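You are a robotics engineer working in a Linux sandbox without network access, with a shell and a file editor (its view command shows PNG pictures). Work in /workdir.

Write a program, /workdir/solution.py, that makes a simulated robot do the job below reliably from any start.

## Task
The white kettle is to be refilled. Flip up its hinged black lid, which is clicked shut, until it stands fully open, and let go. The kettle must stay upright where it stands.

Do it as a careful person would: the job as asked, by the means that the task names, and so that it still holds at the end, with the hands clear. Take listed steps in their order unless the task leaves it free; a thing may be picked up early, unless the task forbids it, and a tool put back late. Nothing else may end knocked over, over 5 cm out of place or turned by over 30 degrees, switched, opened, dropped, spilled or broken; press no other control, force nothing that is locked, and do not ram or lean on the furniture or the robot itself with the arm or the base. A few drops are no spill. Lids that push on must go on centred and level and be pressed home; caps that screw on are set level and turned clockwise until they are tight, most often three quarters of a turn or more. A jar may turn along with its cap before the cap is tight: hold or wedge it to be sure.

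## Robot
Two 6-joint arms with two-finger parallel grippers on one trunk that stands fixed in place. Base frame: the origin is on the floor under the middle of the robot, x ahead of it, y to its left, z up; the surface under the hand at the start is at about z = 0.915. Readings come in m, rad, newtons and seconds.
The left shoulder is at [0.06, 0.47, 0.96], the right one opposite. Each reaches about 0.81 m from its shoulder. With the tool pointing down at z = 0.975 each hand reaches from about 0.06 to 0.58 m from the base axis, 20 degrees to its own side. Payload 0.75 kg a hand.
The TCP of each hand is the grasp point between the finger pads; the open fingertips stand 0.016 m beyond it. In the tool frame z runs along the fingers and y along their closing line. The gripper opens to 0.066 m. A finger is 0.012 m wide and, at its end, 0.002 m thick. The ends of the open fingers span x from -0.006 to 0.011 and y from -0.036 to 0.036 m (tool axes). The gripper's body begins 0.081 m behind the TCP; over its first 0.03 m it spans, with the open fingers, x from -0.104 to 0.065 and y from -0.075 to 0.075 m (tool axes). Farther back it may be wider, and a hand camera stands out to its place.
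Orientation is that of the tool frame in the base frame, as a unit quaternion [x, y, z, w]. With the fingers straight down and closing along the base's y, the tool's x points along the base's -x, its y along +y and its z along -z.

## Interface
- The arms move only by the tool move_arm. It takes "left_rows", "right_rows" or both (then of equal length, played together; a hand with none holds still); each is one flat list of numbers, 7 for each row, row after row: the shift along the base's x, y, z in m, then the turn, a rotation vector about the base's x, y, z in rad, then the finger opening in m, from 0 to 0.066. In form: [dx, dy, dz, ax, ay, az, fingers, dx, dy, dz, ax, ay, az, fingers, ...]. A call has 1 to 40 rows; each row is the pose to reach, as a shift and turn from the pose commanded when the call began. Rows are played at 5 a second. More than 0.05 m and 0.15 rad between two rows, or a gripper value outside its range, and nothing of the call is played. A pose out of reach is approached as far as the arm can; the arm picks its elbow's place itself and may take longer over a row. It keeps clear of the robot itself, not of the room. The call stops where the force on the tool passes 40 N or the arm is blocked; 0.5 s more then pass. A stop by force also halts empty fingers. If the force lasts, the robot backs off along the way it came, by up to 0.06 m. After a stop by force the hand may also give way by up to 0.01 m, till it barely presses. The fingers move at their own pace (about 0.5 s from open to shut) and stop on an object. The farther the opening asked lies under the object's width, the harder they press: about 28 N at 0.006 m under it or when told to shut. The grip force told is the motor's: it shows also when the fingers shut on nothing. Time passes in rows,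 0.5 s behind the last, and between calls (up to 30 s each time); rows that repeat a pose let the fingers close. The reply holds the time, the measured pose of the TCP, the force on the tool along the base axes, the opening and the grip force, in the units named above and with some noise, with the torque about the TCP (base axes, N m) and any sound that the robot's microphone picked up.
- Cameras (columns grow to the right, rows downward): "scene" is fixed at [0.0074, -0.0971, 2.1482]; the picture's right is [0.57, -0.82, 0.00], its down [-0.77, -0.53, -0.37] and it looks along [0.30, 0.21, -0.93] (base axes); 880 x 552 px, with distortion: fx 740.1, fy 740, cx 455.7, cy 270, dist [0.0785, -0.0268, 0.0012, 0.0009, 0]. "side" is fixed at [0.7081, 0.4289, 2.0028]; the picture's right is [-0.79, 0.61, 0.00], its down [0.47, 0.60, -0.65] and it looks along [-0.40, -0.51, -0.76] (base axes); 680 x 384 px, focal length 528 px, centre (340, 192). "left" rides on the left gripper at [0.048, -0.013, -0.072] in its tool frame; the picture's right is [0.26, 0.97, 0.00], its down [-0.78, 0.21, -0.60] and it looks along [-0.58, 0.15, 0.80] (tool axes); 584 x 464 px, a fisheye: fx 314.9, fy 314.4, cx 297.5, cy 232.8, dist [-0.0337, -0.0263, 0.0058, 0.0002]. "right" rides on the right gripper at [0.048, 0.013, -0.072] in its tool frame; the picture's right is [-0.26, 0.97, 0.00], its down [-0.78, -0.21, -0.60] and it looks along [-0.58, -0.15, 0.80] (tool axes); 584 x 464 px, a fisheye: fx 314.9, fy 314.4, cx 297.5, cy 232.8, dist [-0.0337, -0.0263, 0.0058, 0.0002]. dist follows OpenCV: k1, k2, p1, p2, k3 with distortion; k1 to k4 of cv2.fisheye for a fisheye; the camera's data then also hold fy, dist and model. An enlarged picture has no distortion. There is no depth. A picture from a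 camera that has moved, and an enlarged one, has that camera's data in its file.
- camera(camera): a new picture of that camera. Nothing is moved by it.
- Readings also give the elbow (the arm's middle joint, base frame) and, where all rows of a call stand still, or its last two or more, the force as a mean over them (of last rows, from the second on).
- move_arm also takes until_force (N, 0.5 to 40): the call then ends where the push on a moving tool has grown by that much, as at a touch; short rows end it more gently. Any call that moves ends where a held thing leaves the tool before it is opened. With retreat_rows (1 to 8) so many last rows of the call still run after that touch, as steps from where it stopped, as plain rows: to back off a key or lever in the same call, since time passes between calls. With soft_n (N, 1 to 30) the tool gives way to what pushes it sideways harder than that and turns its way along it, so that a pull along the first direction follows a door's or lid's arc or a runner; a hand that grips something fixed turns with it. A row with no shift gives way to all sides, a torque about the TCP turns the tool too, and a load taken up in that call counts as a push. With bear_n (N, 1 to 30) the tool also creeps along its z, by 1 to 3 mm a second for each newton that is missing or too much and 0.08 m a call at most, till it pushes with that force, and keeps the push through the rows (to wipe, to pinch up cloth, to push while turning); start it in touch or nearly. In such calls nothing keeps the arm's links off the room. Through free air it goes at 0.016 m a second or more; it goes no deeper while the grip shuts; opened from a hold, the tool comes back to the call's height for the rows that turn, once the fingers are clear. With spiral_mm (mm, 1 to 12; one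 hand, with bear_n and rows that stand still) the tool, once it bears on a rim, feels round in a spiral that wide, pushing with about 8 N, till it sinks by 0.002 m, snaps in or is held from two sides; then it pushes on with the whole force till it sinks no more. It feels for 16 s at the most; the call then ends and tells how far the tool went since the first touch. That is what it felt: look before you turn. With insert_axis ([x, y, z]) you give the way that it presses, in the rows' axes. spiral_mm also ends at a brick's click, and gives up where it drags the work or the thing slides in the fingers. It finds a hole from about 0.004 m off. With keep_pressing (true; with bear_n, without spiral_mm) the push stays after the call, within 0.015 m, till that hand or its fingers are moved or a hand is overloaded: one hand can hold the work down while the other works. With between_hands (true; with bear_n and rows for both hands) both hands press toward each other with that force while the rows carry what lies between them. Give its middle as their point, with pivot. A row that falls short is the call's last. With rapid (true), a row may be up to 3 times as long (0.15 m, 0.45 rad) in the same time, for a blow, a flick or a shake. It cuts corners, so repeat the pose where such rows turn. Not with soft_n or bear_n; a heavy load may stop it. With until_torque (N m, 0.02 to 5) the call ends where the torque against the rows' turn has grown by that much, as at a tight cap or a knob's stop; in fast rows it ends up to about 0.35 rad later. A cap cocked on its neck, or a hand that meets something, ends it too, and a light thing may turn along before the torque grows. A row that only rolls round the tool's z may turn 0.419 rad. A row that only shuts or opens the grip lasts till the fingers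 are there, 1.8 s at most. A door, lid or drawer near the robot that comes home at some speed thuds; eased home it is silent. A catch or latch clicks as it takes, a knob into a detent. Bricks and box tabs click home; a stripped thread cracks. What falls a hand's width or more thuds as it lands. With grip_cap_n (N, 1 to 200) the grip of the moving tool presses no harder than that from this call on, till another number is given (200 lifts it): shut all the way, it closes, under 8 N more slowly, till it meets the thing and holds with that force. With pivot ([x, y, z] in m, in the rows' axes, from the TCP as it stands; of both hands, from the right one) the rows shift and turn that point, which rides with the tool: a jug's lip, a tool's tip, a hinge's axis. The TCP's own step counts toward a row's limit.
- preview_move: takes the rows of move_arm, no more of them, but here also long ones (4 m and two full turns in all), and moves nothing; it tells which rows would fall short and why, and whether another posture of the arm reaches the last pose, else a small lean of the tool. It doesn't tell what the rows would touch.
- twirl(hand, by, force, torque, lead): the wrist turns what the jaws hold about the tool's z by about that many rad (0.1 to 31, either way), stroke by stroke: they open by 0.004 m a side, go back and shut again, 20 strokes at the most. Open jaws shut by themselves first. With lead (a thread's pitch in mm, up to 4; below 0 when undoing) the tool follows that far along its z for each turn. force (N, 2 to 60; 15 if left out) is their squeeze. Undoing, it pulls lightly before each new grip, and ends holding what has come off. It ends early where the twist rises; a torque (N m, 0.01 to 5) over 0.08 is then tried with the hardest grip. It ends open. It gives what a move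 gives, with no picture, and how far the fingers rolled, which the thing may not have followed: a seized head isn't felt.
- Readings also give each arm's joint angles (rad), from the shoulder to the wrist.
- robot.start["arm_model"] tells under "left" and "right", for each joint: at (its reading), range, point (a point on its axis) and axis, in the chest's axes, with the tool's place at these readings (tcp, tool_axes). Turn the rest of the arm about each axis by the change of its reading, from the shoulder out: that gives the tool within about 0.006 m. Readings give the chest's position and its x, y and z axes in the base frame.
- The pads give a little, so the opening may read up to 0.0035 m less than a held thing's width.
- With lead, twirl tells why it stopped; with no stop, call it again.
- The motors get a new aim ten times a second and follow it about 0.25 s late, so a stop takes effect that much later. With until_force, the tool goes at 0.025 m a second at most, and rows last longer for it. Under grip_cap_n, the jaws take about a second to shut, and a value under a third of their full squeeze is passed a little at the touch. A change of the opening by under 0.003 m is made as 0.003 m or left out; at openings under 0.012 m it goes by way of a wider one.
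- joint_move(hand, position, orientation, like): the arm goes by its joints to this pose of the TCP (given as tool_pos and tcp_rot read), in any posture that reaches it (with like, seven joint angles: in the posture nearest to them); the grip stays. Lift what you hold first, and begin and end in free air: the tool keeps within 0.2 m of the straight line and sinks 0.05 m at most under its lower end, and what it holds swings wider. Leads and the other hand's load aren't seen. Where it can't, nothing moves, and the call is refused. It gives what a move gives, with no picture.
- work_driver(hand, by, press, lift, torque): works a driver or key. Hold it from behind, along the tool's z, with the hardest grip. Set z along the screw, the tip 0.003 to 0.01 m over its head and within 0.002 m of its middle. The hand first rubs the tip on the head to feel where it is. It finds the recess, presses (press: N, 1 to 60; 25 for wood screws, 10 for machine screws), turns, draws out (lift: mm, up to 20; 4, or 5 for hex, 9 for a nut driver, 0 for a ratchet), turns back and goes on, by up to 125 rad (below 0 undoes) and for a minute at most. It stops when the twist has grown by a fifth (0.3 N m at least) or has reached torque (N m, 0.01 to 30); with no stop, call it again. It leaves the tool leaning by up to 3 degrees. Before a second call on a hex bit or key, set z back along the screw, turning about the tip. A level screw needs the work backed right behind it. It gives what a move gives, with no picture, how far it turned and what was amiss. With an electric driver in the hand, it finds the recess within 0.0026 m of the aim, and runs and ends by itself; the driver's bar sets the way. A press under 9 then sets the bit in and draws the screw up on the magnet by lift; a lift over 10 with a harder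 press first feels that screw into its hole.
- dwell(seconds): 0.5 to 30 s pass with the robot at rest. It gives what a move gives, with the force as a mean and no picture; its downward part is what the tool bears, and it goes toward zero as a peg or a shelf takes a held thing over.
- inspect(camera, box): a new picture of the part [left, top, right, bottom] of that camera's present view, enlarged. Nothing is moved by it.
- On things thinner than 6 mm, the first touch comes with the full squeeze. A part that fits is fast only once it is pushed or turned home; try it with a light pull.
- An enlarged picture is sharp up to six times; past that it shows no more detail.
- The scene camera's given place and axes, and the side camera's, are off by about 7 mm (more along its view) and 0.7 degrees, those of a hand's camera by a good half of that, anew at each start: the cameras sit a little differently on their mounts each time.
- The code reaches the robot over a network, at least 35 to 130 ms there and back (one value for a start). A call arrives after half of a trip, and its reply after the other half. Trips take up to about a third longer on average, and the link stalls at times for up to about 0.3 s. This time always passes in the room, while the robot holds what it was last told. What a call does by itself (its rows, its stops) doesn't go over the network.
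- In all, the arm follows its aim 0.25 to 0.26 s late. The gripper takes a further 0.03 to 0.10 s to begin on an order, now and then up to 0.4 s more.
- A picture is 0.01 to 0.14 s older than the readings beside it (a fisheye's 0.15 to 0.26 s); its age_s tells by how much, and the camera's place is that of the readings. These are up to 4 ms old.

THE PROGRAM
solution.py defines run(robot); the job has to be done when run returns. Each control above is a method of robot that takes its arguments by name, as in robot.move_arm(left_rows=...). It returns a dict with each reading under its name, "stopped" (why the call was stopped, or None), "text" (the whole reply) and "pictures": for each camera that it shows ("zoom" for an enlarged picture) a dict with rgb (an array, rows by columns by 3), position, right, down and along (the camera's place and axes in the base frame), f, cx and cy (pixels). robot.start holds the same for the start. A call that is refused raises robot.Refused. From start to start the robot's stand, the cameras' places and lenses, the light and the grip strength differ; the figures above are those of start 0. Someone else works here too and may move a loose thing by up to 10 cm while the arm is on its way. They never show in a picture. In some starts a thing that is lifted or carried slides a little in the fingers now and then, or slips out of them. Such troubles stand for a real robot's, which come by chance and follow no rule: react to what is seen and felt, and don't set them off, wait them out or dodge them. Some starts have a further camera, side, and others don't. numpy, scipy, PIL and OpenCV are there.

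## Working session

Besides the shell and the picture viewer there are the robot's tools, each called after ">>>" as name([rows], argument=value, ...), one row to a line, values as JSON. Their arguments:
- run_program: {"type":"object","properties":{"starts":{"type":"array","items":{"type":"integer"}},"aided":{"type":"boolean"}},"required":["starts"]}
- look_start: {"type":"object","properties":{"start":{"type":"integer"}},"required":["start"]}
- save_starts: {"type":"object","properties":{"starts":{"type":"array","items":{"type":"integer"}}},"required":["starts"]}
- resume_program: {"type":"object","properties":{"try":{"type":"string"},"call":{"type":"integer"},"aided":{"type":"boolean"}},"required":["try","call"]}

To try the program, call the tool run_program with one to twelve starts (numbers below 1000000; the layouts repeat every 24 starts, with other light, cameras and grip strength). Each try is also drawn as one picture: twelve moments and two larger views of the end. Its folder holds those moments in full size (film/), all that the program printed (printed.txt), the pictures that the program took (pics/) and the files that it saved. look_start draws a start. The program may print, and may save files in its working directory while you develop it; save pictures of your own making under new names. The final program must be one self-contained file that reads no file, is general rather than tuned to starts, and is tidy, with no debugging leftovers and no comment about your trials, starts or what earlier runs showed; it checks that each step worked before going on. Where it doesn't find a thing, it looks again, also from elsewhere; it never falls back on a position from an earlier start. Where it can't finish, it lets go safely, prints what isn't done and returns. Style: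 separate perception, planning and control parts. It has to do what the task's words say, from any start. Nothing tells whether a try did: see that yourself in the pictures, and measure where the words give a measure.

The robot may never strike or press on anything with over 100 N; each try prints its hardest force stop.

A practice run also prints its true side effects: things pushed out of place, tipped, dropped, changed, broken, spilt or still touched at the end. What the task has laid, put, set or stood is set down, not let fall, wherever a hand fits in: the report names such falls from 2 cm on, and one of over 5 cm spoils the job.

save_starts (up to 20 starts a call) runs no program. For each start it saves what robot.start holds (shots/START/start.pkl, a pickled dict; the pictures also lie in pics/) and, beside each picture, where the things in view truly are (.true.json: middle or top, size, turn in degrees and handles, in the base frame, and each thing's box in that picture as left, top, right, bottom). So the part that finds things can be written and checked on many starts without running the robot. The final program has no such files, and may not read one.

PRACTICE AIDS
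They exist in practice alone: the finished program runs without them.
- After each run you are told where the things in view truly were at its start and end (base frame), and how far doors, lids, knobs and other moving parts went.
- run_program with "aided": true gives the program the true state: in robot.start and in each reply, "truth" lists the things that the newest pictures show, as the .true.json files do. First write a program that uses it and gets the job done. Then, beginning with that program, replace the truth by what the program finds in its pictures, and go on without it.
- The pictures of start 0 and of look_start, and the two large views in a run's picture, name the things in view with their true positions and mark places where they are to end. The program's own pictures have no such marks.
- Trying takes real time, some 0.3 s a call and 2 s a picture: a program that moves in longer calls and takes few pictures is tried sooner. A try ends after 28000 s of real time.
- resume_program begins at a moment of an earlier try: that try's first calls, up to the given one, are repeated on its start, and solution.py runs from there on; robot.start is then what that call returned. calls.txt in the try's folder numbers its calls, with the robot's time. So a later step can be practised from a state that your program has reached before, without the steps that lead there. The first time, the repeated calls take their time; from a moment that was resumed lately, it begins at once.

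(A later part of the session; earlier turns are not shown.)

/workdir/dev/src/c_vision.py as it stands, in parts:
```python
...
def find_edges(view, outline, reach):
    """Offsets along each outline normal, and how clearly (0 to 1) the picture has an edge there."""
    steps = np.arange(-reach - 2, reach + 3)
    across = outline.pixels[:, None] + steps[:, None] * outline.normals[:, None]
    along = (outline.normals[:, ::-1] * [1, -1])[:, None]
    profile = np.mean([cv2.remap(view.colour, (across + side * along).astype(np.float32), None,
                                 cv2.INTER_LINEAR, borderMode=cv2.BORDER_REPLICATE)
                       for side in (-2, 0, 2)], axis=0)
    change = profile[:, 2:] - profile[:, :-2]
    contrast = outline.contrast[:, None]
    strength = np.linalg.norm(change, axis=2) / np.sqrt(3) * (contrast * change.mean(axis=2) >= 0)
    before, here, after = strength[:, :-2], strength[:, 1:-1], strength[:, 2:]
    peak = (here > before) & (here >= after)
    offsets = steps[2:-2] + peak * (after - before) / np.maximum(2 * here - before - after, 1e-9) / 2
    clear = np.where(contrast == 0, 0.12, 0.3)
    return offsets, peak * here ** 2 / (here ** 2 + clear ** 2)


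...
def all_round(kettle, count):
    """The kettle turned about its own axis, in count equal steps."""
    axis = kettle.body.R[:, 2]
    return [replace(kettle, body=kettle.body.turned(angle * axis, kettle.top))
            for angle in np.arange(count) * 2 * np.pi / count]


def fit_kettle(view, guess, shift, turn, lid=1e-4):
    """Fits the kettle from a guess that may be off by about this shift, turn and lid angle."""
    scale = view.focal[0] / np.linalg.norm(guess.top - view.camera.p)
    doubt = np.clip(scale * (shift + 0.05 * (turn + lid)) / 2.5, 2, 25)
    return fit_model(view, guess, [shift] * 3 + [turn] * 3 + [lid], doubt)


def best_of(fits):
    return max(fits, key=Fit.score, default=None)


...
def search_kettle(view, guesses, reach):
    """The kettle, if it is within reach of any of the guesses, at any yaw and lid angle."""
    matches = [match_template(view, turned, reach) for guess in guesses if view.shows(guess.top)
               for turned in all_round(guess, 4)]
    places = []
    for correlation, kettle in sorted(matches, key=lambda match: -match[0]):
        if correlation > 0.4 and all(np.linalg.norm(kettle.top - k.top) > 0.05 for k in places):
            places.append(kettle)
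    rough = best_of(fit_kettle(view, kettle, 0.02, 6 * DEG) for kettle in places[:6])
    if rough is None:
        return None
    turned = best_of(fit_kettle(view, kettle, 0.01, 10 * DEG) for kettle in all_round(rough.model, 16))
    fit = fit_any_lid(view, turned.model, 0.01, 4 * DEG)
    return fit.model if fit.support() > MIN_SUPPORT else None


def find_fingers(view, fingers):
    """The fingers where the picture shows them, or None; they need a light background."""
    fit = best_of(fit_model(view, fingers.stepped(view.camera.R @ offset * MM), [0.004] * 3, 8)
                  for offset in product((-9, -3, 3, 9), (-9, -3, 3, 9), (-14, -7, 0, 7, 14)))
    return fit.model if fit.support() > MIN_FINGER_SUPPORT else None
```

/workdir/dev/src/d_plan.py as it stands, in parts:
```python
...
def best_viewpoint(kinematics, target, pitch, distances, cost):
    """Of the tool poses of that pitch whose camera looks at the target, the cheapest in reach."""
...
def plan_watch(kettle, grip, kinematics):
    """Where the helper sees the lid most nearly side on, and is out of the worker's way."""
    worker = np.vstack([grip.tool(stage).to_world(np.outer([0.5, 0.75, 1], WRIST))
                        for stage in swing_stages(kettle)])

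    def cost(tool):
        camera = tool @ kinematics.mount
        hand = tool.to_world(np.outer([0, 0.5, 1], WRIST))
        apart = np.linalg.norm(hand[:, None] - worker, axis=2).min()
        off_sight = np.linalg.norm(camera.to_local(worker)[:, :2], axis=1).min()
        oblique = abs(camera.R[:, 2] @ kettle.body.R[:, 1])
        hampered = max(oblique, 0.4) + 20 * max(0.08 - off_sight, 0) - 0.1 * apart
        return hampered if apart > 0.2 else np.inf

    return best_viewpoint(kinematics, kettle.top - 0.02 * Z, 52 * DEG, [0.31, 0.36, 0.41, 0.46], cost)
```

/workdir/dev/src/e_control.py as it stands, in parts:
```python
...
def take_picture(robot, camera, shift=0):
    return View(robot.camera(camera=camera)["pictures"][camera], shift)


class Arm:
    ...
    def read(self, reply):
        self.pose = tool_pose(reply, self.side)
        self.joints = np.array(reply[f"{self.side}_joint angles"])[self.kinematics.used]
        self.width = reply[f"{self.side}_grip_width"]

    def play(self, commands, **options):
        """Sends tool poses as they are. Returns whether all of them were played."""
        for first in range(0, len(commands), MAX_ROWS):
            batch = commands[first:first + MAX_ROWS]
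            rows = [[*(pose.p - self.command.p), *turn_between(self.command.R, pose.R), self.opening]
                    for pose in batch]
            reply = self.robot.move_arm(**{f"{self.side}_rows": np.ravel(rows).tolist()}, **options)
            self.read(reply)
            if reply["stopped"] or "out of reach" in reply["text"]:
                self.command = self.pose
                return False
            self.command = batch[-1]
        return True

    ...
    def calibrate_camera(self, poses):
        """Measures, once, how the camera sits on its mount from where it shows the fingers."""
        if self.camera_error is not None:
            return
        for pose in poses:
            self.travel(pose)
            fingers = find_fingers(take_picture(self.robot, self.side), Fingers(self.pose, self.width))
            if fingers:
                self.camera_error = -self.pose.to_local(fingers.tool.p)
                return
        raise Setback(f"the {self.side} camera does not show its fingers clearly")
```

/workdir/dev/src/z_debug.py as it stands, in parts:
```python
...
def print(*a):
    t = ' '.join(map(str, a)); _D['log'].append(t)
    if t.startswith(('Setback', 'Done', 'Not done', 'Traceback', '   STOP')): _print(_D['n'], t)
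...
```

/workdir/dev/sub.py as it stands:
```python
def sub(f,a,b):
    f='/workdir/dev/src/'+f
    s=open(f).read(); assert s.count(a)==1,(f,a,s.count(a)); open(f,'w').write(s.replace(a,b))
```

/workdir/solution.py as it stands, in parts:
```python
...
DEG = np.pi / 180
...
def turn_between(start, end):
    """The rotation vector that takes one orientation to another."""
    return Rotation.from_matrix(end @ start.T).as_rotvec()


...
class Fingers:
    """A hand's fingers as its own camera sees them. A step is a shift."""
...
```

```bash
cd /workdir/dev && python3 - <<'EOF'
from sub import sub
sub('c_vision.py', """    offsets = steps[2:-2] + peak * (after - before) / np.maximum(2 * here - before - after, 1e-9) / 2
""", """    sharpness = np.maximum(2 * here - before - after, 1e-9)
    offsets = steps[2:-2] + peak * (after - before) / sharpness / 2
""")
sub('c_vision.py', """    turned = best_of(fit_kettle(view, kettle, 0.01, 10 * DEG) for kettle in all_round(rough.model, 16))
""", """    turned = best_of(fit_kettle(view, kettle, 0.01, 10 * DEG)
                     for kettle in all_round(rough.model, 16))
""")
sub('d_plan.py', """    return best_viewpoint(kinematics, kettle.top - 0.02 * Z, 52 * DEG, [0.31, 0.36, 0.41, 0.46], cost)
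""", """    distances = [0.31, 0.36, 0.41, 0.46]
    return best_viewpoint(kinematics, kettle.top - 0.02 * Z, 52 * DEG, distances, cost)
""")
sub('e_control.py', """            rows = [[*(pose.p - self.command.p), *turn_between(self.command.R, pose.R), self.opening]
                    for pose in batch]
""", """            origin = self.command
            rows = [[*(pose.p - origin.p), *turn_between(origin.R, pose.R), self.opening]
                    for pose in batch]
""")
sub('e_control.py', """            fingers = find_fingers(take_picture(self.robot, self.side), Fingers(self.pose, self.width))
""", """            view = take_picture(self.robot, self.side)
            fingers = find_fingers(view, Fingers(self.pose, self.width))
""")
EOF
cd /workdir && sh dev/mk.sh f && awk 'length>100{print FILENAME": "FNR": "length}' solution.py; python3 - <<'EOF'
import ast,re
src=open('/workdir/solution.py').read()
t=ast.parse(src)
names=set()
for n in ast.walk(t):
    if isinstance(n,(ast.FunctionDef,ast.ClassDef)): names.add(n.name)
    elif isinstance(n,ast.Name) and isinstance(n.ctx,ast.Store): names.add(n.id)
    elif isinstance(n,ast.Attribute) and isinstance(n.ctx,ast.Store): names.add(n.attr)
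    elif isinstance(n,ast.alias): names.add((n.asname or n.name).split('.')[0])
for nm in sorted(names):
    c=len(re.findall(r'\b'+re.escape(nm)+r'\b',src))
    if c<2: print('once:',nm)
print(re.findall(r'.*\b(?:print|open|save|pickle|truth|debug|imwrite)\(.*',src))
EOF
md5sum solution.py
```

```text
once: __matmul__
once: run
['            print(f"Setback: {setback}.")', '            print("Done: the lid stands fully open, the kettle is upright and the hands are clear.")', '    print("Not done: the kettle\'s lid could not be left standing fully open.")']
298d2624db26d84cad31fa462ec2f897  solution.py
```

>>> run_program(starts=[65,66,67,68,69,70,71,72,73,74,75,76])

```text
start 65: the program ran to its end; ended at 140 s after 78 calls; force stops 0; side effects: none; picture: runs/040_start65/film.png
truly, at the start (base frame, m): kettle lid middle [0.439, -0.017, 1.114], turned to -0.0 degrees (shut 0.0, open 82.0); slice of bread middle [0.371, 0.5, 0.922]; slice of bread middle [0.371, 0.36, 0.922]; toaster browning dial middle [0.521, 0.47, 0.953], turned to 100.0 degrees (shut 0.0, open 250.0); toaster cancel button middle [0.525, 0.53, 0.953], slid to -0.0 (shut 0.0, open 0.002); dispenser tap middle [0.555, -0.65, 1.114], turned to 0.0 degrees (shut 0.0, open 50.0); cereal dispenser knob middle [0.551, -0.3, 1.067], turned to -0.0 degrees (shut 0.0, open 360.0); toaster lever middle [0.631, 0.5, 1.041], slid to -0.0 (shut 0.0, open 0.076); toaster middle [0.662, 0.5, 1.01], turned -90.0 degrees; cereal dispenser middle [0.64, -0.3, 1.1], turned -90.0 degrees; iced tea dispenser middle [0.658, -0.65, 1.079], turned -90.0 degrees; dispenser lid middle [0.68, -0.65, 1.258], turned 90.0 degrees
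truly, at the end (base frame, m): kettle lid middle [0.439, 0.035, 1.171], turned to 81.9 degrees (shut 0.0, open 82.0); slice of bread middle [0.371, 0.5, 0.922]; slice of bread middle [0.371, 0.36, 0.922]; toaster browning dial middle [0.521, 0.47, 0.953], turned to 100.0 degrees (shut 0.0, open 250.0); toaster cancel button middle [0.525, 0.53, 0.953], slid to -0.0 (shut 0.0, open 0.002); dispenser tap middle [0.555, -0.65, 1.114], turned to 0.0 degrees (shut 0.0, open 50.0); cereal dispenser knob middle [0.551, -0.3, 1.067], turned to -0.0 degrees (shut 0.0, open 360.0); toaster lever middle [0.631, 0.5, 1.041], slid to -0.0 (shut 0.0, open 0.076); toaster middle [0.662, 0.5, 1.01], turned -90.0 degrees; cereal dispenser middle [0.64, -0.3, 1.1], turned -90.0 degrees; iced tea dispenser middle [0.658, -0.65, 1.079], turned -90.0 degrees
truly, parts that move: kettle lid turns from 0 (shut) to 82 (open) degrees: -0 at the start, -0 to 82 on the way, 81.9 at the end; toaster browning dial turns from 0 (shut) to 250 (open) degrees: 100 at the start, 100 to 100 on the way, 100 at the end; toaster cancel button slides from 0 (shut) to 2 (open) mm: -0 at the start, -0 to -0 on the way, -0 at the end; dispenser tap turns from 0 (shut) to 50 (open) degrees: 0 at the start, 0 to 0 on the way, 0 at the end; cereal dispenser knob turns from 0 (shut) to 360 (open) degrees: -0 at the start, -0 to -0 on the way, -0 at the end; toaster lever slides from 0 (shut) to 76 (open) mm: -0 at the start, -0 to -0 on the way, -0 at the end; kettle switch turns from 0 (shut) to 14 (open) degrees: -0 at the start, -0 to -0 on the way, 0 at the end
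Done: the lid stands fully open, the kettle is upright and the hands are clear.

start 66: the program ran to its end; ended at 135 s after 69 calls; force stops 0; side effects: none; picture: runs/040_start66/film.png
truly, at the start (base frame, m): kettle lid middle [0.439, -0.017, 1.114], turned to -0.0 degrees (shut 0.0, open 82.0); slice of bread middle [0.371, 0.5, 0.922]; slice of bread middle [0.371, 0.36, 0.922]; toaster browning dial middle [0.521, 0.47, 0.953], turned to 100.0 degrees (shut 0.0, open 250.0); toaster cancel button middle [0.525, 0.53, 0.953], slid to -0.0 (shut 0.0, open 0.002); dispenser tap middle [0.555, -0.65, 1.114], turned to 0.0 degrees (shut 0.0, open 50.0); cereal dispenser knob middle [0.551, -0.3, 1.067], turned to -0.0 degrees (shut 0.0, open 360.0); toaster lever middle [0.631, 0.5, 1.041], slid to -0.0 (shut 0.0, open 0.076); toaster middle [0.662, 0.5, 1.01], turned -90.0 degrees; cereal dispenser middle [0.64, -0.3, 1.1], turned -90.0 degrees; iced tea dispenser middle [0.658, -0.65, 1.079], turned -90.0 degrees; dispenser lid middle [0.68, -0.65, 1.258], turned 90.0 degrees
truly, at the end (base frame, m): kettle lid middle [0.44, 0.036, 1.171], turned to 82.0 degrees (shut 0.0, open 82.0); slice of bread middle [0.371, 0.5, 0.922]; slice of bread middle [0.371, 0.36, 0.922]; toaster browning dial middle [0.521, 0.47, 0.953], turned to 100.0 degrees (shut 0.0, open 250.0); toaster cancel button middle [0.525, 0.53, 0.953], slid to -0.0 (shut 0.0, open 0.002); dispenser tap middle [0.555, -0.65, 1.114], turned to 0.0 degrees (shut 0.0, open 50.0); cereal dispenser knob middle [0.551, -0.3, 1.067], turned to -0.0 degrees (shut 0.0, open 360.0); toaster lever middle [0.631, 0.5, 1.041], slid to -0.0 (shut 0.0, open 0.076);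 toaster middle [0.662, 0.5, 1.01], turned -90.0 degrees; cereal dispenser middle [0.64, -0.3, 1.1], turned -90.0 degrees; iced tea dispenser middle [0.658, -0.65, 1.079], turned -90.0 degrees; dispenser lid middle [0.68, -0.65, 1.258], turned 90.0 degrees
truly, parts that move: kettle lid turns from 0 (shut) to 82 (open) degrees: -0 at the start, -0 to 82 on the way, 82 at the end; toaster browning dial turns from 0 (shut) to 250 (open) degrees: 100 at the start, 100 to 100 on the way, 100 at the end; toaster cancel button slides from 0 (shut) to 2 (open) mm: -0 at the start, -0 to -0 on the way, -0 at the end; dispenser tap turns from 0 (shut) to 50 (open) degrees: 0 at the start, 0 to 0 on the way, 0 at the end; cereal dispenser knob turns from 0 (shut) to 360 (open) degrees: -0 at the start, -0 to -0 on the way, -0 at the end; toaster lever slides from 0 (shut) to 76 (open) mm: -0 at the start, -0 to -0 on the way, -0 at the end; kettle switch turns from 0 (shut) to 14 (open) degrees: -0 at the start, -0 to -0 on the way, 0 at the end
Done: the lid stands fully open, the kettle is upright and the hands are clear.

start 67: the program ran to its end; ended at 140 s after 78 calls; force stops 0; side effects: none; picture: runs/040_start67/film.png
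truly, at the start (base frame, m): kettle lid middle [0.439, -0.017, 1.114], turned to -0.0 degrees (shut 0.0, open 82.0); slice of bread middle [0.371, 0.5, 0.922]; slice of bread middle [0.371, 0.36, 0.922]; toaster browning dial middle [0.521, 0.47, 0.953], turned to 100.0 degrees (shut 0.0, open 250.0); toaster cancel button middle [0.525, 0.53, 0.953], slid to -0.0 (shut 0.0, open 0.002); dispenser tap middle [0.555, -0.65, 1.114], turned to 0.0 degrees (shut 0.0, open 50.0); cereal dispenser knob middle [0.551, -0.3, 1.067], turned to -0.0 degrees (shut 0.0, open 360.0); toaster lever middle [0.631, 0.5, 1.041], slid to -0.0 (shut 0.0, open 0.076); toaster middle [0.662, 0.5, 1.01], turned -90.0 degrees; cereal dispenser middle [0.64, -0.3, 1.1], turned -90.0 degrees; iced tea dispenser middle [0.658, -0.65, 1.079], turned -90.0 degrees; dispenser lid middle [0.68, -0.65, 1.258], turned 90.0 degrees
truly, at the end (base frame, m): kettle lid middle [0.44, 0.04, 1.171], turned to 81.8 degrees (shut 0.0, open 82.0); slice of bread middle [0.371, 0.5, 0.922]; slice of bread middle [0.371, 0.36, 0.922]; toaster browning dial middle [0.521, 0.47, 0.953], turned to 100.0 degrees (shut 0.0, open 250.0); dispenser tap middle [0.555, -0.65, 1.114], turned to 0.0 degrees (shut 0.0, open 50.0); toaster cancel button middle [0.525, 0.53, 0.953], slid to -0.0 (shut 0.0, open 0.002); cereal dispenser knob middle [0.551, -0.3, 1.067], turned to -0.0 degrees (shut 0.0, open 360.0); toaster lever middle [0.631, 0.5, 1.041], slid to -0.0 (shut 0.0, open 0.076); toaster middle [0.662, 0.5, 1.01], turned -90.0 degrees; cereal dispenser middle [0.64, -0.3, 1.1], turned -90.0 degrees; iced tea dispenser middle [0.658, -0.65, 1.079], turned -90.0 degrees; dispenser lid middle [0.68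, -0.65, 1.258], turned 90.0 degrees
truly, parts that move: kettle lid turns from 0 (shut) to 82 (open) degrees: -0 at the start, -0 to 82 on the way, 81.8 at the end; toaster browning dial turns from 0 (shut) to 250 (open) degrees: 100 at the start, 100 to 100 on the way, 100 at the end; toaster cancel button slides from 0 (shut) to 2 (open) mm: -0 at the start, -0 to -0 on the way, -0 at the end; dispenser tap turns from 0 (shut) to 50 (open) degrees: 0 at the start, 0 to 0 on the way, 0 at the end; cereal dispenser knob turns from 0 (shut) to 360 (open) degrees: -0 at the start, -0 to -0 on the way, -0 at the end; toaster lever slides from 0 (shut) to 76 (open) mm: -0 at the start, -0 to -0 on the way, -0 at the end; kettle switch turns from 0 (shut) to 14 (open) degrees: -0 at the start, -0 to -0 on the way, 0 at the end
Done: the lid stands fully open, the kettle is upright and the hands are clear.

start 68: the program ran to its end; ended at 131 s after 71 calls; force stops 0; side effects: none; picture: runs/040_start68/film.png
truly, at the start (base frame, m): kettle lid middle [0.439, -0.017, 1.114], turned to -0.0 degrees (shut 0.0, open 82.0); slice of bread middle [0.371, 0.5, 0.922]; slice of bread middle [0.371, 0.36, 0.922]; toaster browning dial middle [0.521, 0.47, 0.953], turned to 100.0 degrees (shut 0.0, open 250.0); toaster cancel button middle [0.525, 0.53, 0.953], slid to -0.0 (shut 0.0, open 0.002); dispenser tap middle [0.555, -0.65, 1.114], turned to 0.0 degrees (shut 0.0, open 50.0); cereal dispenser knob middle [0.551, -0.3, 1.067], turned to -0.0 degrees (shut 0.0, open 360.0); toaster lever middle [0.631, 0.5, 1.041], slid to -0.0 (shut 0.0, open 0.076); toaster middle [0.662, 0.5, 1.01], turned -90.0 degrees; cereal dispenser middle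 [0.64, -0.3, 1.1], turned -90.0 degrees; iced tea dispenser middle [0.658, -0.65, 1.079], turned -90.0 degrees; dispenser lid middle [0.68, -0.65, 1.258], turned 90.0 degrees
truly, at the end (base frame, m): kettle lid middle [0.439, 0.036, 1.171], turned to 82.0 degrees (shut 0.0, open 82.0); slice of bread middle [0.371, 0.5, 0.922]; slice of bread middle [0.371, 0.36, 0.922]; toaster browning dial middle [0.521, 0.47, 0.953], turned to 100.0 degrees (shut 0.0, open 250.0); toaster cancel button middle [0.525, 0.53, 0.953], slid to -0.0 (shut 0.0, open 0.002); dispenser tap middle [0.555, -0.65, 1.114], turned to 0.0 degrees (shut 0.0, open 50.0); cereal dispenser knob middle [0.551, -0.3, 1.067], turned to -0.0 degrees (shut 0.0, open 360.0); toaster lever middle [0.631, 0.5, 1.041], slid to -0.0 (shut 0.0, open 0.076); toaster middle [0.662, 0.5, 1.01], turned -90.0 degrees; cereal dispenser middle [0.64, -0.3, 1.1], turned -90.0 degrees; iced tea dispenser middle [0.658, -0.65, 1.079], turned -90.0 degrees; dispenser lid middle [0.68, -0.65, 1.258], turned 90.0 degrees
truly, parts that move: kettle lid turns from 0 (shut) to 82 (open) degrees: -0 at the start, -0 to 82 on the way, 82 at the end; toaster browning dial turns from 0 (shut) to 250 (open) degrees: 100 at the start, 100 to 100 on the way, 100 at the end; toaster cancel button slides from 0 (shut) to 2 (open) mm: -0 at the start, -0 to -0 on the way, -0 at the end; dispenser tap turns from 0 (shut) to 50 (open) degrees: 0 at the start, 0 to 0 on the way, 0 at the end; cereal dispenser knob turns from 0 (shut) to 360 (open) degrees: -0 at the start, -0 to -0 on the way, -0 at the end; toaster lever slides from 0 (shut) to 76 (open) mm: -0 at the start, -0 to -0 on the way, -0 at the end; kettle switch turns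 from 0 (shut) to 14 (open) degrees: -0 at the start, -0 to -0 on the way, 0 at the end
Done: the lid stands fully open, the kettle is upright and the hands are clear.

start 69: the program ran to its end; ended at 135 s after 74 calls; force stops 0; side effects: none; picture: runs/040_start69/film.png
truly, at the start (base frame, m): kettle lid middle [0.439, -0.017, 1.114], turned to -0.0 degrees (shut 0.0, open 82.0); slice of bread middle [0.371, 0.5, 0.922]; slice of bread middle [0.371, 0.36, 0.922]; toaster browning dial middle [0.521, 0.47, 0.953], turned to 100.0 degrees (shut 0.0, open 250.0); toaster cancel button middle [0.525, 0.53, 0.953], slid to -0.0 (shut 0.0, open 0.002); dispenser tap middle [0.555, -0.65, 1.114], turned to 0.0 degrees (shut 0.0, open 50.0); cereal dispenser knob middle [0.551, -0.3, 1.067], turned to -0.0 degrees (shut 0.0, open 360.0); toaster lever middle [0.631, 0.5, 1.041], slid to -0.0 (shut 0.0, open 0.076); toaster middle [0.662, 0.5, 1.01], turned -90.0 degrees; cereal dispenser middle [0.64, -0.3, 1.1], turned -90.0 degrees; iced tea dispenser middle [0.658, -0.65, 1.079], turned -90.0 degrees; dispenser lid middle [0.68, -0.65, 1.258], turned 90.0 degrees
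truly, at the end (base frame, m): kettle lid middle [0.44, 0.037, 1.171], turned to 82.0 degrees (shut 0.0, open 82.0); slice of bread middle [0.371, 0.5, 0.922]; slice of bread middle [0.371, 0.36, 0.922]; toaster browning dial middle [0.521, 0.47, 0.953], turned to 100.0 degrees (shut 0.0, open 250.0); toaster cancel button middle [0.525, 0.53, 0.953], slid to -0.0 (shut 0.0, open 0.002); dispenser tap middle [0.555, -0.65, 1.114], turned to 0.0 degrees (shut 0.0, open 50.0); cereal dispenser knob middle [0.551, -0.3, 1.067], turned to -0.0 degrees (shut 0.0, open 360.0); toaster lever middle [0.631, 0.5, 1.041], slid to -0.0 (shut 0.0, open 0.076); toaster middle [0.662, 0.5, 1.01], turned -90.0 degrees; cereal dispenser middle [0.64, -0.3, 1.1], turned -90.0 degrees; iced tea dispenser middle [0.658, -0.65, 1.079], turned -90.0 degrees; dispenser lid middle [0.68, -0.65, 1.258], turned 90.0 degrees
truly, parts that move: kettle lid turns from 0 (shut) to 82 (open) degrees: -0 at the start, -0 to 82 on the way, 82 at the end; toaster browning dial turns from 0 (shut) to 250 (open) degrees: 100 at the start, 100 to 100 on the way, 100 at the end; toaster cancel button slides from 0 (shut) to 2 (open) mm: -0 at the start, -0 to -0 on the way, -0 at the end; dispenser tap turns from 0 (shut) to 50 (open) degrees: 0 at the start, 0 to 0 on the way, 0 at the end; cereal dispenser knob turns from 0 (shut) to 360 (open) degrees: -0 at the start, -0 to -0 on the way, -0 at the end; toaster lever slides from 0 (shut) to 76 (open) mm: -0 at the start, -0 to -0 on the way, -0 at the end; kettle switch turns from 0 (shut) to 14 (open) degrees: -0 at the start, -0 to -0 on the way, 0 at the end
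Done: the lid stands fully open, the kettle is upright and the hands are clear.

start 70: the program ran to its end; ended at 134 s after 72 calls; force stops 0; side effects: none; picture: runs/040_start70/film.png
truly, at the start (base frame, m): kettle lid middle [0.439, -0.017, 1.114], turned to -0.0 degrees (shut 0.0, open 82.0); slice of bread middle [0.371, 0.5, 0.922]; slice of bread middle [0.371, 0.36, 0.922]; toaster browning dial middle [0.521, 0.47, 0.953], turned to 100.0 degrees (shut 0.0, open 250.0); toaster cancel button middle [0.525, 0.53, 0.953], slid to -0.0 (shut 0.0, open 0.002); dispenser tap middle [0.555, -0.65, 1.114], turned to 0.0 degrees (shut 0.0, open 50.0); cereal dispenser knob middle [0.551, -0.3, 1.067], turned to -0.0 degrees (shut 0.0, open 360.0); toaster lever middle [0.631, 0.5, 1.041], slid to -0.0 (shut 0.0, open 0.076); toaster middle [0.662, 0.5, 1.01], turned -90.0 degrees; cereal dispenser middle [0.64, -0.3, 1.1], turned -90.0 degrees; iced tea dispenser middle [0.658, -0.65, 1.079], turned -90.0 degrees; dispenser lid middle [0.68, -0.65, 1.258], turned 90.0 degrees
truly, at the end (base frame, m): kettle lid middle [0.442, 0.037, 1.171], turned to 81.9 degrees (shut 0.0, open 82.0); slice of bread middle [0.371, 0.5, 0.922]; slice of bread middle [0.371, 0.36, 0.922]; toaster browning dial middle [0.521, 0.47, 0.953], turned to 100.0 degrees (shut 0.0, open 250.0); toaster cancel button middle [0.525, 0.53, 0.953], slid to -0.0 (shut 0.0, open 0.002); dispenser tap middle [0.555, -0.65, 1.114], turned to 0.0 degrees (shut 0.0, open 50.0); cereal dispenser knob middle [0.551, -0.3, 1.067], turned to -0.0 degrees (shut 0.0, open 360.0); toaster lever middle [0.631, 0.5, 1.041], slid to -0.0 (shut 0.0, open 0.076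); toaster middle [0.662, 0.5, 1.01], turned -90.0 degrees; cereal dispenser middle [0.64, -0.3, 1.1], turned -90.0 degrees; iced tea dispenser middle [0.658, -0.65, 1.079], turned -90.0 degrees; dispenser lid middle [0.68, -0.65, 1.258], turned 90.0 degrees
truly, parts that move: kettle lid turns from 0 (shut) to 82 (open) degrees: -0 at the start, -0 to 82 on the way, 81.9 at the end; toaster browning dial turns from 0 (shut) to 250 (open) degrees: 100 at the start, 100 to 100 on the way, 100 at the end; toaster cancel button slides from 0 (shut) to 2 (open) mm: -0 at the start, -0 to -0 on the way, -0 at the end; dispenser tap turns from 0 (shut) to 50 (open) degrees: 0 at the start, 0 to 0 on the way, 0 at the end; cereal dispenser knob turns from 0 (shut) to 360 (open) degrees: -0 at the start, -0 to -0 on the way, -0 at the end; toaster lever slides from 0 (shut) to 76 (open) mm: -0 at the start, -0 to -0 on the way, -0 at the end; kettle switch turns from 0 (shut) to 14 (open) degrees: -0 at the start, -0 to -0 on the way, 0 at the end
Done: the lid stands fully open, the kettle is upright and the hands are clear.

start 71: the program ran to its end; ended at 131 s after 72 calls; force stops 0; side effects: none; picture: runs/040_start71/film.png
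truly, at the start (base frame, m): kettle lid middle [0.439, -0.017, 1.114], turned to -0.0 degrees (shut 0.0, open 82.0); slice of bread middle [0.371, 0.5, 0.922]; slice of bread middle [0.371, 0.36, 0.922]; toaster browning dial middle [0.521, 0.47, 0.953], turned to 100.0 degrees (shut 0.0, open 250.0); toaster cancel button middle [0.525, 0.53, 0.953], slid to -0.0 (shut 0.0, open 0.002); dispenser tap middle [0.555, -0.65, 1.114], turned to 0.0 degrees (shut 0.0, open 50.0); cereal dispenser knob middle [0.551, -0.3, 1.067], turned to -0.0 degrees (shut 0.0, open 360.0); toaster lever middle [0.631, 0.5, 1.041], slid to -0.0 (shut 0.0, open 0.076); toaster middle [0.662, 0.5, 1.01], turned -90.0 degrees; cereal dispenser middle [0.64, -0.3, 1.1], turned -90.0 degrees; iced tea dispenser middle [0.658, -0.65, 1.079], turned -90.0 degrees; dispenser lid middle [0.68, -0.65, 1.258], turned 90.0 degrees
truly, at the end (base frame, m): kettle lid middle [0.442, 0.036, 1.171], turned to 81.9 degrees (shut 0.0, open 82.0); slice of bread middle [0.371, 0.5, 0.922]; slice of bread middle [0.371, 0.36, 0.922]; toaster browning dial middle [0.521, 0.47, 0.953], turned to 100.0 degrees (shut 0.0, open 250.0); toaster cancel button middle [0.525, 0.53, 0.953], slid to -0.0 (shut 0.0, open 0.002); dispenser tap middle [0.555, -0.65, 1.114], turned to 0.0 degrees (shut 0.0, open 50.0); cereal dispenser knob middle [0.551, -0.3, 1.067], turned to -0.0 degrees (shut 0.0, open 360.0); toaster lever middle [0.631, 0.5, 1.041], slid to -0.0 (shut 0.0, open 0.076); toaster middle [0.662, 0.5, 1.01], turned -90.0 degrees; cereal dispenser middle [0.64, -0.3, 1.1], turned -90.0 degrees; iced tea dispenser middle [0.658, -0.65, 1.079], turned -90.0 degrees; dispenser lid middle [0.68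, -0.65, 1.258], turned 90.0 degrees
truly, parts that move: kettle lid turns from 0 (shut) to 82 (open) degrees: -0 at the start, -0 to 82 on the way, 81.9 at the end; toaster browning dial turns from 0 (shut) to 250 (open) degrees: 100 at the start, 100 to 100 on the way, 100 at the end; toaster cancel button slides from 0 (shut) to 2 (open) mm: -0 at the start, -0 to -0 on the way, -0 at the end; dispenser tap turns from 0 (shut) to 50 (open) degrees: 0 at the start, 0 to 0 on the way, 0 at the end; cereal dispenser knob turns from 0 (shut) to 360 (open) degrees: -0 at the start, -0 to -0 on the way, -0 at the end; toaster lever slides from 0 (shut) to 76 (open) mm: -0 at the start, -0 to -0 on the way, -0 at the end; kettle switch turns from 0 (shut) to 14 (open) degrees: -0 at the start, -0 to -0 on the way, 0 at the end
Done: the lid stands fully open, the kettle is upright and the hands are clear.

start 72: the program ran to its end; ended at 141 s after 74 calls; force stops 0; side effects: none; picture: runs/040_start72/film.png
truly, at the start (base frame, m): kettle lid middle [0.439, -0.067, 1.114], turned to -0.0 degrees (shut 0.0, open 82.0); slice of bread middle [0.371, 0.45, 0.922]; cereal dispenser knob middle [0.551, -0.35, 1.067], turned to -0.0 degrees (shut 0.0, open 360.0); slice of bread middle [0.371, 0.31, 0.922]; toaster cancel button middle [0.525, 0.48, 0.953], slid to -0.0 (shut 0.0, open 0.002); toaster browning dial middle [0.521, 0.42, 0.953], turned to 100.0 degrees (shut 0.0, open 250.0); dispenser tap middle [0.555, -0.7, 1.114], turned to 0.0 degrees (shut 0.0, open 50.0); toaster lever middle [0.631, 0.45, 1.041], slid to -0.0 (shut 0.0, open 0.076); cereal dispenser middle [0.64, -0.35, 1.1], turned -90.0 degrees; toaster middle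 [0.662, 0.45, 1.01], turned -90.0 degrees; iced tea dispenser middle [0.658, -0.7, 1.079], turned -90.0 degrees; breakfast drawers top drawer middle [0.491, -0.451, 0.754], slid to 0.0 (shut 0.0, open 0.42)
truly, at the end (base frame, m): kettle lid middle [0.441, -0.011, 1.171], turned to 81.8 degrees (shut 0.0, open 82.0); slice of bread middle [0.371, 0.45, 0.922]; cereal dispenser knob middle [0.551, -0.35, 1.067], turned to -0.0 degrees (shut 0.0, open 360.0); slice of bread middle [0.371, 0.31, 0.922]; toaster cancel button middle [0.525, 0.48, 0.953], slid to -0.0 (shut 0.0, open 0.002); toaster browning dial middle [0.521, 0.42, 0.953], turned to 100.0 degrees (shut 0.0, open 250.0); dispenser tap middle [0.555, -0.7, 1.114], turned to 0.0 degrees (shut 0.0, open 50.0); toaster lever middle [0.631, 0.45, 1.041], slid to -0.0 (shut 0.0, open 0.076); cereal dispenser middle [0.64, -0.35, 1.1], turned -90.0 degrees; toaster middle [0.662, 0.45, 1.01], turned -90.0 degrees; iced tea dispenser middle [0.658, -0.7, 1.079], turned -90.0 degrees
truly, parts that move: kettle lid turns from 0 (shut) to 82 (open) degrees: -0 at the start, -0 to 81.8 on the way, 81.8 at the end; cereal dispenser knob turns from 0 (shut) to 360 (open) degrees: -0 at the start, -0 to -0 on the way, -0 at the end; toaster cancel button slides from 0 (shut) to 2 (open) mm: -0 at the start, -0 to -0 on the way, -0 at the end; toaster browning dial turns from 0 (shut) to 250 (open) degrees: 100 at the start, 100 to 100 on the way, 100 at the end; dispenser tap turns from 0 (shut) to 50 (open) degrees: 0 at the start, 0 to 0 on the way, 0 at the end; toaster lever slides from 0 (shut) to 76 (open) mm: -0 at the start, -0 to -0 on the way, -0 at the end; breakfast drawers top drawer slides from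 0 (shut) to 420 (open) mm: 0 at the start, 0 to 0 on the way, 0 at the end; kettle switch turns from 0 (shut) to 14 (open) degrees: -0 at the start, -0 to -0 on the way, 0 at the end
Done: the lid stands fully open, the kettle is upright and the hands are clear.

start 73: the program ran to its end; ended at 138 s after 72 calls; force stops 0; side effects: none; picture: runs/040_start73/film.png
truly, at the start (base frame, m): kettle lid middle [0.439, 0.033, 1.114], turned to -0.0 degrees (shut 0.0, open 82.0); slice of bread middle [0.371, 0.41, 0.922]; slice of bread middle [0.371, 0.55, 0.922]; dispenser tap middle [0.555, -0.6, 1.114], turned to 0.0 degrees (shut 0.0, open 50.0); toaster browning dial middle [0.521, 0.52, 0.953], turned to 100.0 degrees (shut 0.0, open 250.0); toaster cancel button middle [0.525, 0.58, 0.953], slid to -0.0 (shut 0.0, open 0.002); cereal dispenser knob middle [0.551, -0.25, 1.067], turned to -0.0 degrees (shut 0.0, open 360.0); toaster lever middle [0.631, 0.55, 1.041], slid to -0.0 (shut 0.0, open 0.076); toaster middle [0.662, 0.55, 1.01], turned -90.0 degrees; iced tea dispenser middle [0.658, -0.6, 1.079], turned -90.0 degrees; cereal dispenser middle [0.64, -0.25, 1.1], turned -90.0 degrees
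truly, at the end (base frame, m): kettle lid middle [0.44, 0.087, 1.171], turned to 82.0 degrees (shut 0.0, open 82.0); slice of bread middle [0.371, 0.41, 0.922]; slice of bread middle [0.371, 0.55, 0.922]; dispenser tap middle [0.555, -0.6, 1.114], turned to 0.0 degrees (shut 0.0, open 50.0); toaster browning dial middle [0.521, 0.52, 0.953], turned to 100.0 degrees (shut 0.0, open 250.0); toaster cancel button middle [0.525, 0.58, 0.953], slid to -0.0 (shut 0.0, open 0.002); cereal dispenser knob middle [0.551, -0.25, 1.067], turned to -0.0 degrees (shut 0.0, open 360.0); toaster lever middle [0.631, 0.55, 1.041], slid to -0.0 (shut 0.0, open 0.076); toaster middle [0.662, 0.55, 1.01], turned -90.0 degrees; iced tea dispenser middle [0.658, -0.6, 1.079], turned -90.0 degrees; dispenser lid middle [0.68, -0.6, 1.258], turned 90.0 degrees; cereal dispenser middle [0.64, -0.25, 1.1], turned -90.0 degrees
truly, parts that move: kettle lid turns from 0 (shut) to 82 (open) degrees: -0 at the start, -0 to 82 on the way, 82 at the end; dispenser tap turns from 0 (shut) to 50 (open) degrees: 0 at the start, 0 to 0 on the way, 0 at the end; toaster browning dial turns from 0 (shut) to 250 (open) degrees: 100 at the start, 100 to 100 on the way, 100 at the end; toaster cancel button slides from 0 (shut) to 2 (open) mm: -0 at the start, -0 to -0 on the way, -0 at the end; cereal dispenser knob turns from 0 (shut) to 360 (open) degrees: -0 at the start, -0 to -0 on the way, -0 at the end; toaster lever slides from 0 (shut) to 76 (open) mm: -0 at the start, -0 to -0 on the way, -0 at the end; kettle switch turns from 0 (shut) to 14 (open) degrees: -0 at the start, -0 to -0 on the way, 0 at the end
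Done: the lid stands fully open, the kettle is upright and the hands are clear.

start 74: the program ran to its end; ended at 133 s after 74 calls; force stops 0; side effects: none; picture: runs/040_start74/film.png
truly, at the start (base frame, m): kettle lid middle [0.439, -0.017, 1.114], turned to -0.0 degrees (shut 0.0, open 82.0); slice of bread middle [0.371, 0.5, 0.922]; slice of bread middle [0.371, 0.36, 0.922]; toaster browning dial middle [0.521, 0.47, 0.953], turned to 100.0 degrees (shut 0.0, open 250.0); dispenser tap middle [0.555, -0.65, 1.114], turned to 0.0 degrees (shut 0.0, open 50.0); toaster cancel button middle [0.525, 0.53, 0.953], slid to -0.0 (shut 0.0, open 0.002); cereal dispenser knob middle [0.551, -0.3, 1.067], turned to -0.0 degrees (shut 0.0, open 360.0); toaster lever middle [0.631, 0.5, 1.041], slid to -0.0 (shut 0.0, open 0.076); toaster middle [0.662, 0.5, 1.01], turned -90.0 degrees; cereal dispenser middle [0.64, -0.3, 1.1], turned -90.0 degrees; iced tea dispenser middle [0.658, -0.65, 1.079], turned -90.0 degrees; dispenser lid middle [0.68, -0.65, 1.258], turned 90.0 degrees
truly, at the end (base frame, m): kettle lid middle [0.44, 0.041, 1.171], turned to 82.0 degrees (shut 0.0, open 82.0); slice of bread middle [0.371, 0.5, 0.922]; slice of bread middle [0.371, 0.36, 0.922]; toaster browning dial middle [0.521, 0.47, 0.953], turned to 100.0 degrees (shut 0.0, open 250.0); dispenser tap middle [0.555, -0.65, 1.114], turned to 0.0 degrees (shut 0.0, open 50.0); cereal dispenser knob middle [0.551, -0.3, 1.067], turned to -0.0 degrees (shut 0.0, open 360.0); toaster lever middle [0.631, 0.5, 1.041], slid to -0.0 (shut 0.0, open 0.076); toaster middle [0.662, 0.5, 1.01], turned -90.0 degrees; cereal dispenser middle [0.64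, -0.3, 1.1], turned -90.0 degrees; iced tea dispenser middle [0.658, -0.65, 1.079], turned -90.0 degrees; dispenser lid middle [0.68, -0.65, 1.258], turned 90.0 degrees
truly, parts that move: kettle lid turns from 0 (shut) to 82 (open) degrees: -0 at the start, -0 to 82 on the way, 82 at the end; toaster browning dial turns from 0 (shut) to 250 (open) degrees: 100 at the start, 100 to 100 on the way, 100 at the end; dispenser tap turns from 0 (shut) to 50 (open) degrees: 0 at the start, 0 to 0 on the way, 0 at the end; toaster cancel button slides from 0 (shut) to 2 (open) mm: -0 at the start, -0 to -0 on the way, -0 at the end; cereal dispenser knob turns from 0 (shut) to 360 (open) degrees: -0 at the start, -0 to -0 on the way, -0 at the end; toaster lever slides from 0 (shut) to 76 (open) mm: -0 at the start, -0 to -0 on the way, -0 at the end; kettle switch turns from 0 (shut) to 14 (open) degrees: -0 at the start, -0 to -0 on the way, 0 at the end
Done: the lid stands fully open, the kettle is upright and the hands are clear.

start 75: the program ran to its end; ended at 142 s after 78 calls; force stops 0; side effects: none; picture: runs/040_start75/film.png
truly, at the start (base frame, m): kettle lid middle [0.439, -0.067, 1.114], turned to -0.0 degrees (shut 0.0, open 82.0); slice of bread middle [0.371, 0.45, 0.922]; cereal dispenser knob middle [0.551, -0.35, 1.067], turned to -0.0 degrees (shut 0.0, open 360.0); slice of bread middle [0.371, 0.31, 0.922]; toaster cancel button middle [0.525, 0.48, 0.953], slid to -0.0 (shut 0.0, open 0.002); toaster browning dial middle [0.521, 0.42, 0.953], turned to 100.0 degrees (shut 0.0, open 250.0); dispenser tap middle [0.555, -0.7, 1.114], turned to 0.0 degrees (shut 0.0, open 50.0); toaster lever middle [0.631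, 0.45, 1.041], slid to -0.0 (shut 0.0, open 0.076); cereal dispenser middle [0.64, -0.35, 1.1], turned -90.0 degrees; toaster middle [0.662, 0.45, 1.01], turned -90.0 degrees; iced tea dispenser middle [0.658, -0.7, 1.079], turned -90.0 degrees; breakfast drawers top drawer middle [0.491, -0.451, 0.754], slid to 0.0 (shut 0.0, open 0.42)
truly, at the end (base frame, m): kettle lid middle [0.44, -0.012, 1.171], turned to 81.8 degrees (shut 0.0, open 82.0); slice of bread middle [0.371, 0.45, 0.922]; cereal dispenser knob middle [0.551, -0.35, 1.067], turned to -0.0 degrees (shut 0.0, open 360.0); slice of bread middle [0.371, 0.31, 0.922]; toaster cancel button middle [0.525, 0.48, 0.953], slid to -0.0 (shut 0.0, open 0.002); toaster browning dial middle [0.521, 0.42, 0.953], turned to 100.0 degrees (shut 0.0, open 250.0); dispenser tap middle [0.555, -0.7, 1.114], turned to 0.0 degrees (shut 0.0, open 50.0); toaster lever middle [0.631, 0.45, 1.041], slid to -0.0 (shut 0.0, open 0.076); cereal dispenser middle [0.64, -0.35, 1.1], turned -90.0 degrees; toaster middle [0.662, 0.45, 1.01], turned -90.0 degrees; iced tea dispenser middle [0.658, -0.7, 1.079], turned -90.0 degrees; breakfast drawers top drawer middle [0.491, -0.451, 0.754], slid to 0.0 (shut 0.0, open 0.42)
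truly, parts that move: kettle lid turns from 0 (shut) to 82 (open) degrees: -0 at the start, -0 to 82 on the way, 81.8 at the end; cereal dispenser knob turns from 0 (shut) to 360 (open) degrees: -0 at the start, -0 to -0 on the way, -0 at the end; toaster cancel button slides from 0 (shut) to 2 (open) mm: -0 at the start, -0 to -0 on the way, -0 at the end; toaster browning dial turns from 0 (shut) to 250 (open) degrees: 100 at the start, 100 to 100 on the way, 100 at the end; dispenser tap turns from 0 (shut) to 50 (open) degrees: 0 at the start, 0 to 0 on the way, 0 at the end; toaster lever slides from 0 (shut) to 76 (open) mm: -0 at the start, -0 to -0 on the way, -0 at the end; breakfast drawers top drawer slides from 0 (shut) to 420 (open) mm: 0 at the start, 0 to 0 on the way, 0 at the end; kettle switch turns from 0 (shut) to 14 (open) degrees: -0 at the start, -0 to -0 on the way, 0 at the end
Done: the lid stands fully open, the kettle is upright and the hands are clear.

start 76: the program ran to its end; ended at 136 s after 77 calls; force stops 0; side effects: none; picture: runs/040_start76/film.png
truly, at the start (base frame, m): kettle lid middle [0.439, 0.033, 1.114], turned to -0.0 degrees (shut 0.0, open 82.0); slice of bread middle [0.371, 0.41, 0.922]; slice of bread middle [0.371, 0.55, 0.922]; dispenser tap middle [0.555, -0.6, 1.114], turned to 0.0 degrees (shut 0.0, open 50.0); toaster browning dial middle [0.521, 0.52, 0.953], turned to 100.0 degrees (shut 0.0, open 250.0); toaster cancel button middle [0.525, 0.58, 0.953], slid to -0.0 (shut 0.0, open 0.002); cereal dispenser knob middle [0.551, -0.25, 1.067], turned to -0.0 degrees (shut 0.0, open 360.0); toaster lever middle [0.631, 0.55, 1.041], slid to -0.0 (shut 0.0, open 0.076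); toaster middle [0.662, 0.55, 1.01], turned -90.0 degrees; iced tea dispenser middle [0.658, -0.6, 1.079], turned -90.0 degrees; dispenser lid middle [0.68, -0.6, 1.258], turned 90.0 degrees; cereal dispenser middle [0.64, -0.25, 1.1], turned -90.0 degrees
truly, at the end (base frame, m): kettle lid middle [0.441, 0.088, 1.171], turned to 82.0 degrees (shut 0.0, open 82.0); slice of bread middle [0.371, 0.41, 0.922]; slice of bread middle [0.371, 0.55, 0.922]; dispenser tap middle [0.555, -0.6, 1.114], turned to 0.0 degrees (shut 0.0, open 50.0); toaster browning dial middle [0.521, 0.52, 0.953], turned to 100.0 degrees (shut 0.0, open 250.0); toaster cancel button middle [0.525, 0.58, 0.953], slid to -0.0 (shut 0.0, open 0.002); cereal dispenser knob middle [0.551, -0.25, 1.067], turned to -0.0 degrees (shut 0.0, open 360.0); toaster lever middle [0.631, 0.55, 1.041], slid to -0.0 (shut 0.0, open 0.076); iced tea dispenser middle [0.658, -0.6, 1.079], turned -90.0 degrees; toaster middle [0.662, 0.55, 1.01], turned -90.0 degrees; dispenser lid middle [0.68, -0.6, 1.258], turned 90.0 degrees; cereal dispenser middle [0.64, -0.25, 1.1], turned -90.0 degrees
truly, parts that move: kettle lid turns from 0 (shut) to 82 (open) degrees: -0 at the start, -0 to 82 on the way, 82 at the end; dispenser tap turns from 0 (shut) to 50 (open) degrees: 0 at the start, 0 to 0 on the way, 0 at the end; toaster browning dial turns from 0 (shut) to 250 (open) degrees: 100 at the start, 100 to 100 on the way, 100 at the end; toaster cancel button slides from 0 (shut) to 2 (open) mm: -0 at the start, -0 to -0 on the way, -0 at the end; cereal dispenser knob turns from 0 (shut) to 360 (open) degrees: -0 at the start, -0 to -0 on the way, -0 at the end; toaster lever slides from 0 (shut)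 to 76 (open) mm: -0 at the start, -0 to -0 on the way, -0 at the end; kettle switch turns from 0 (shut) to 14 (open) degrees: -0 at the start, -0 to -0 on the way, -0 at the end
Done: the lid stands fully open, the kettle is upright and the hands are clear.
```

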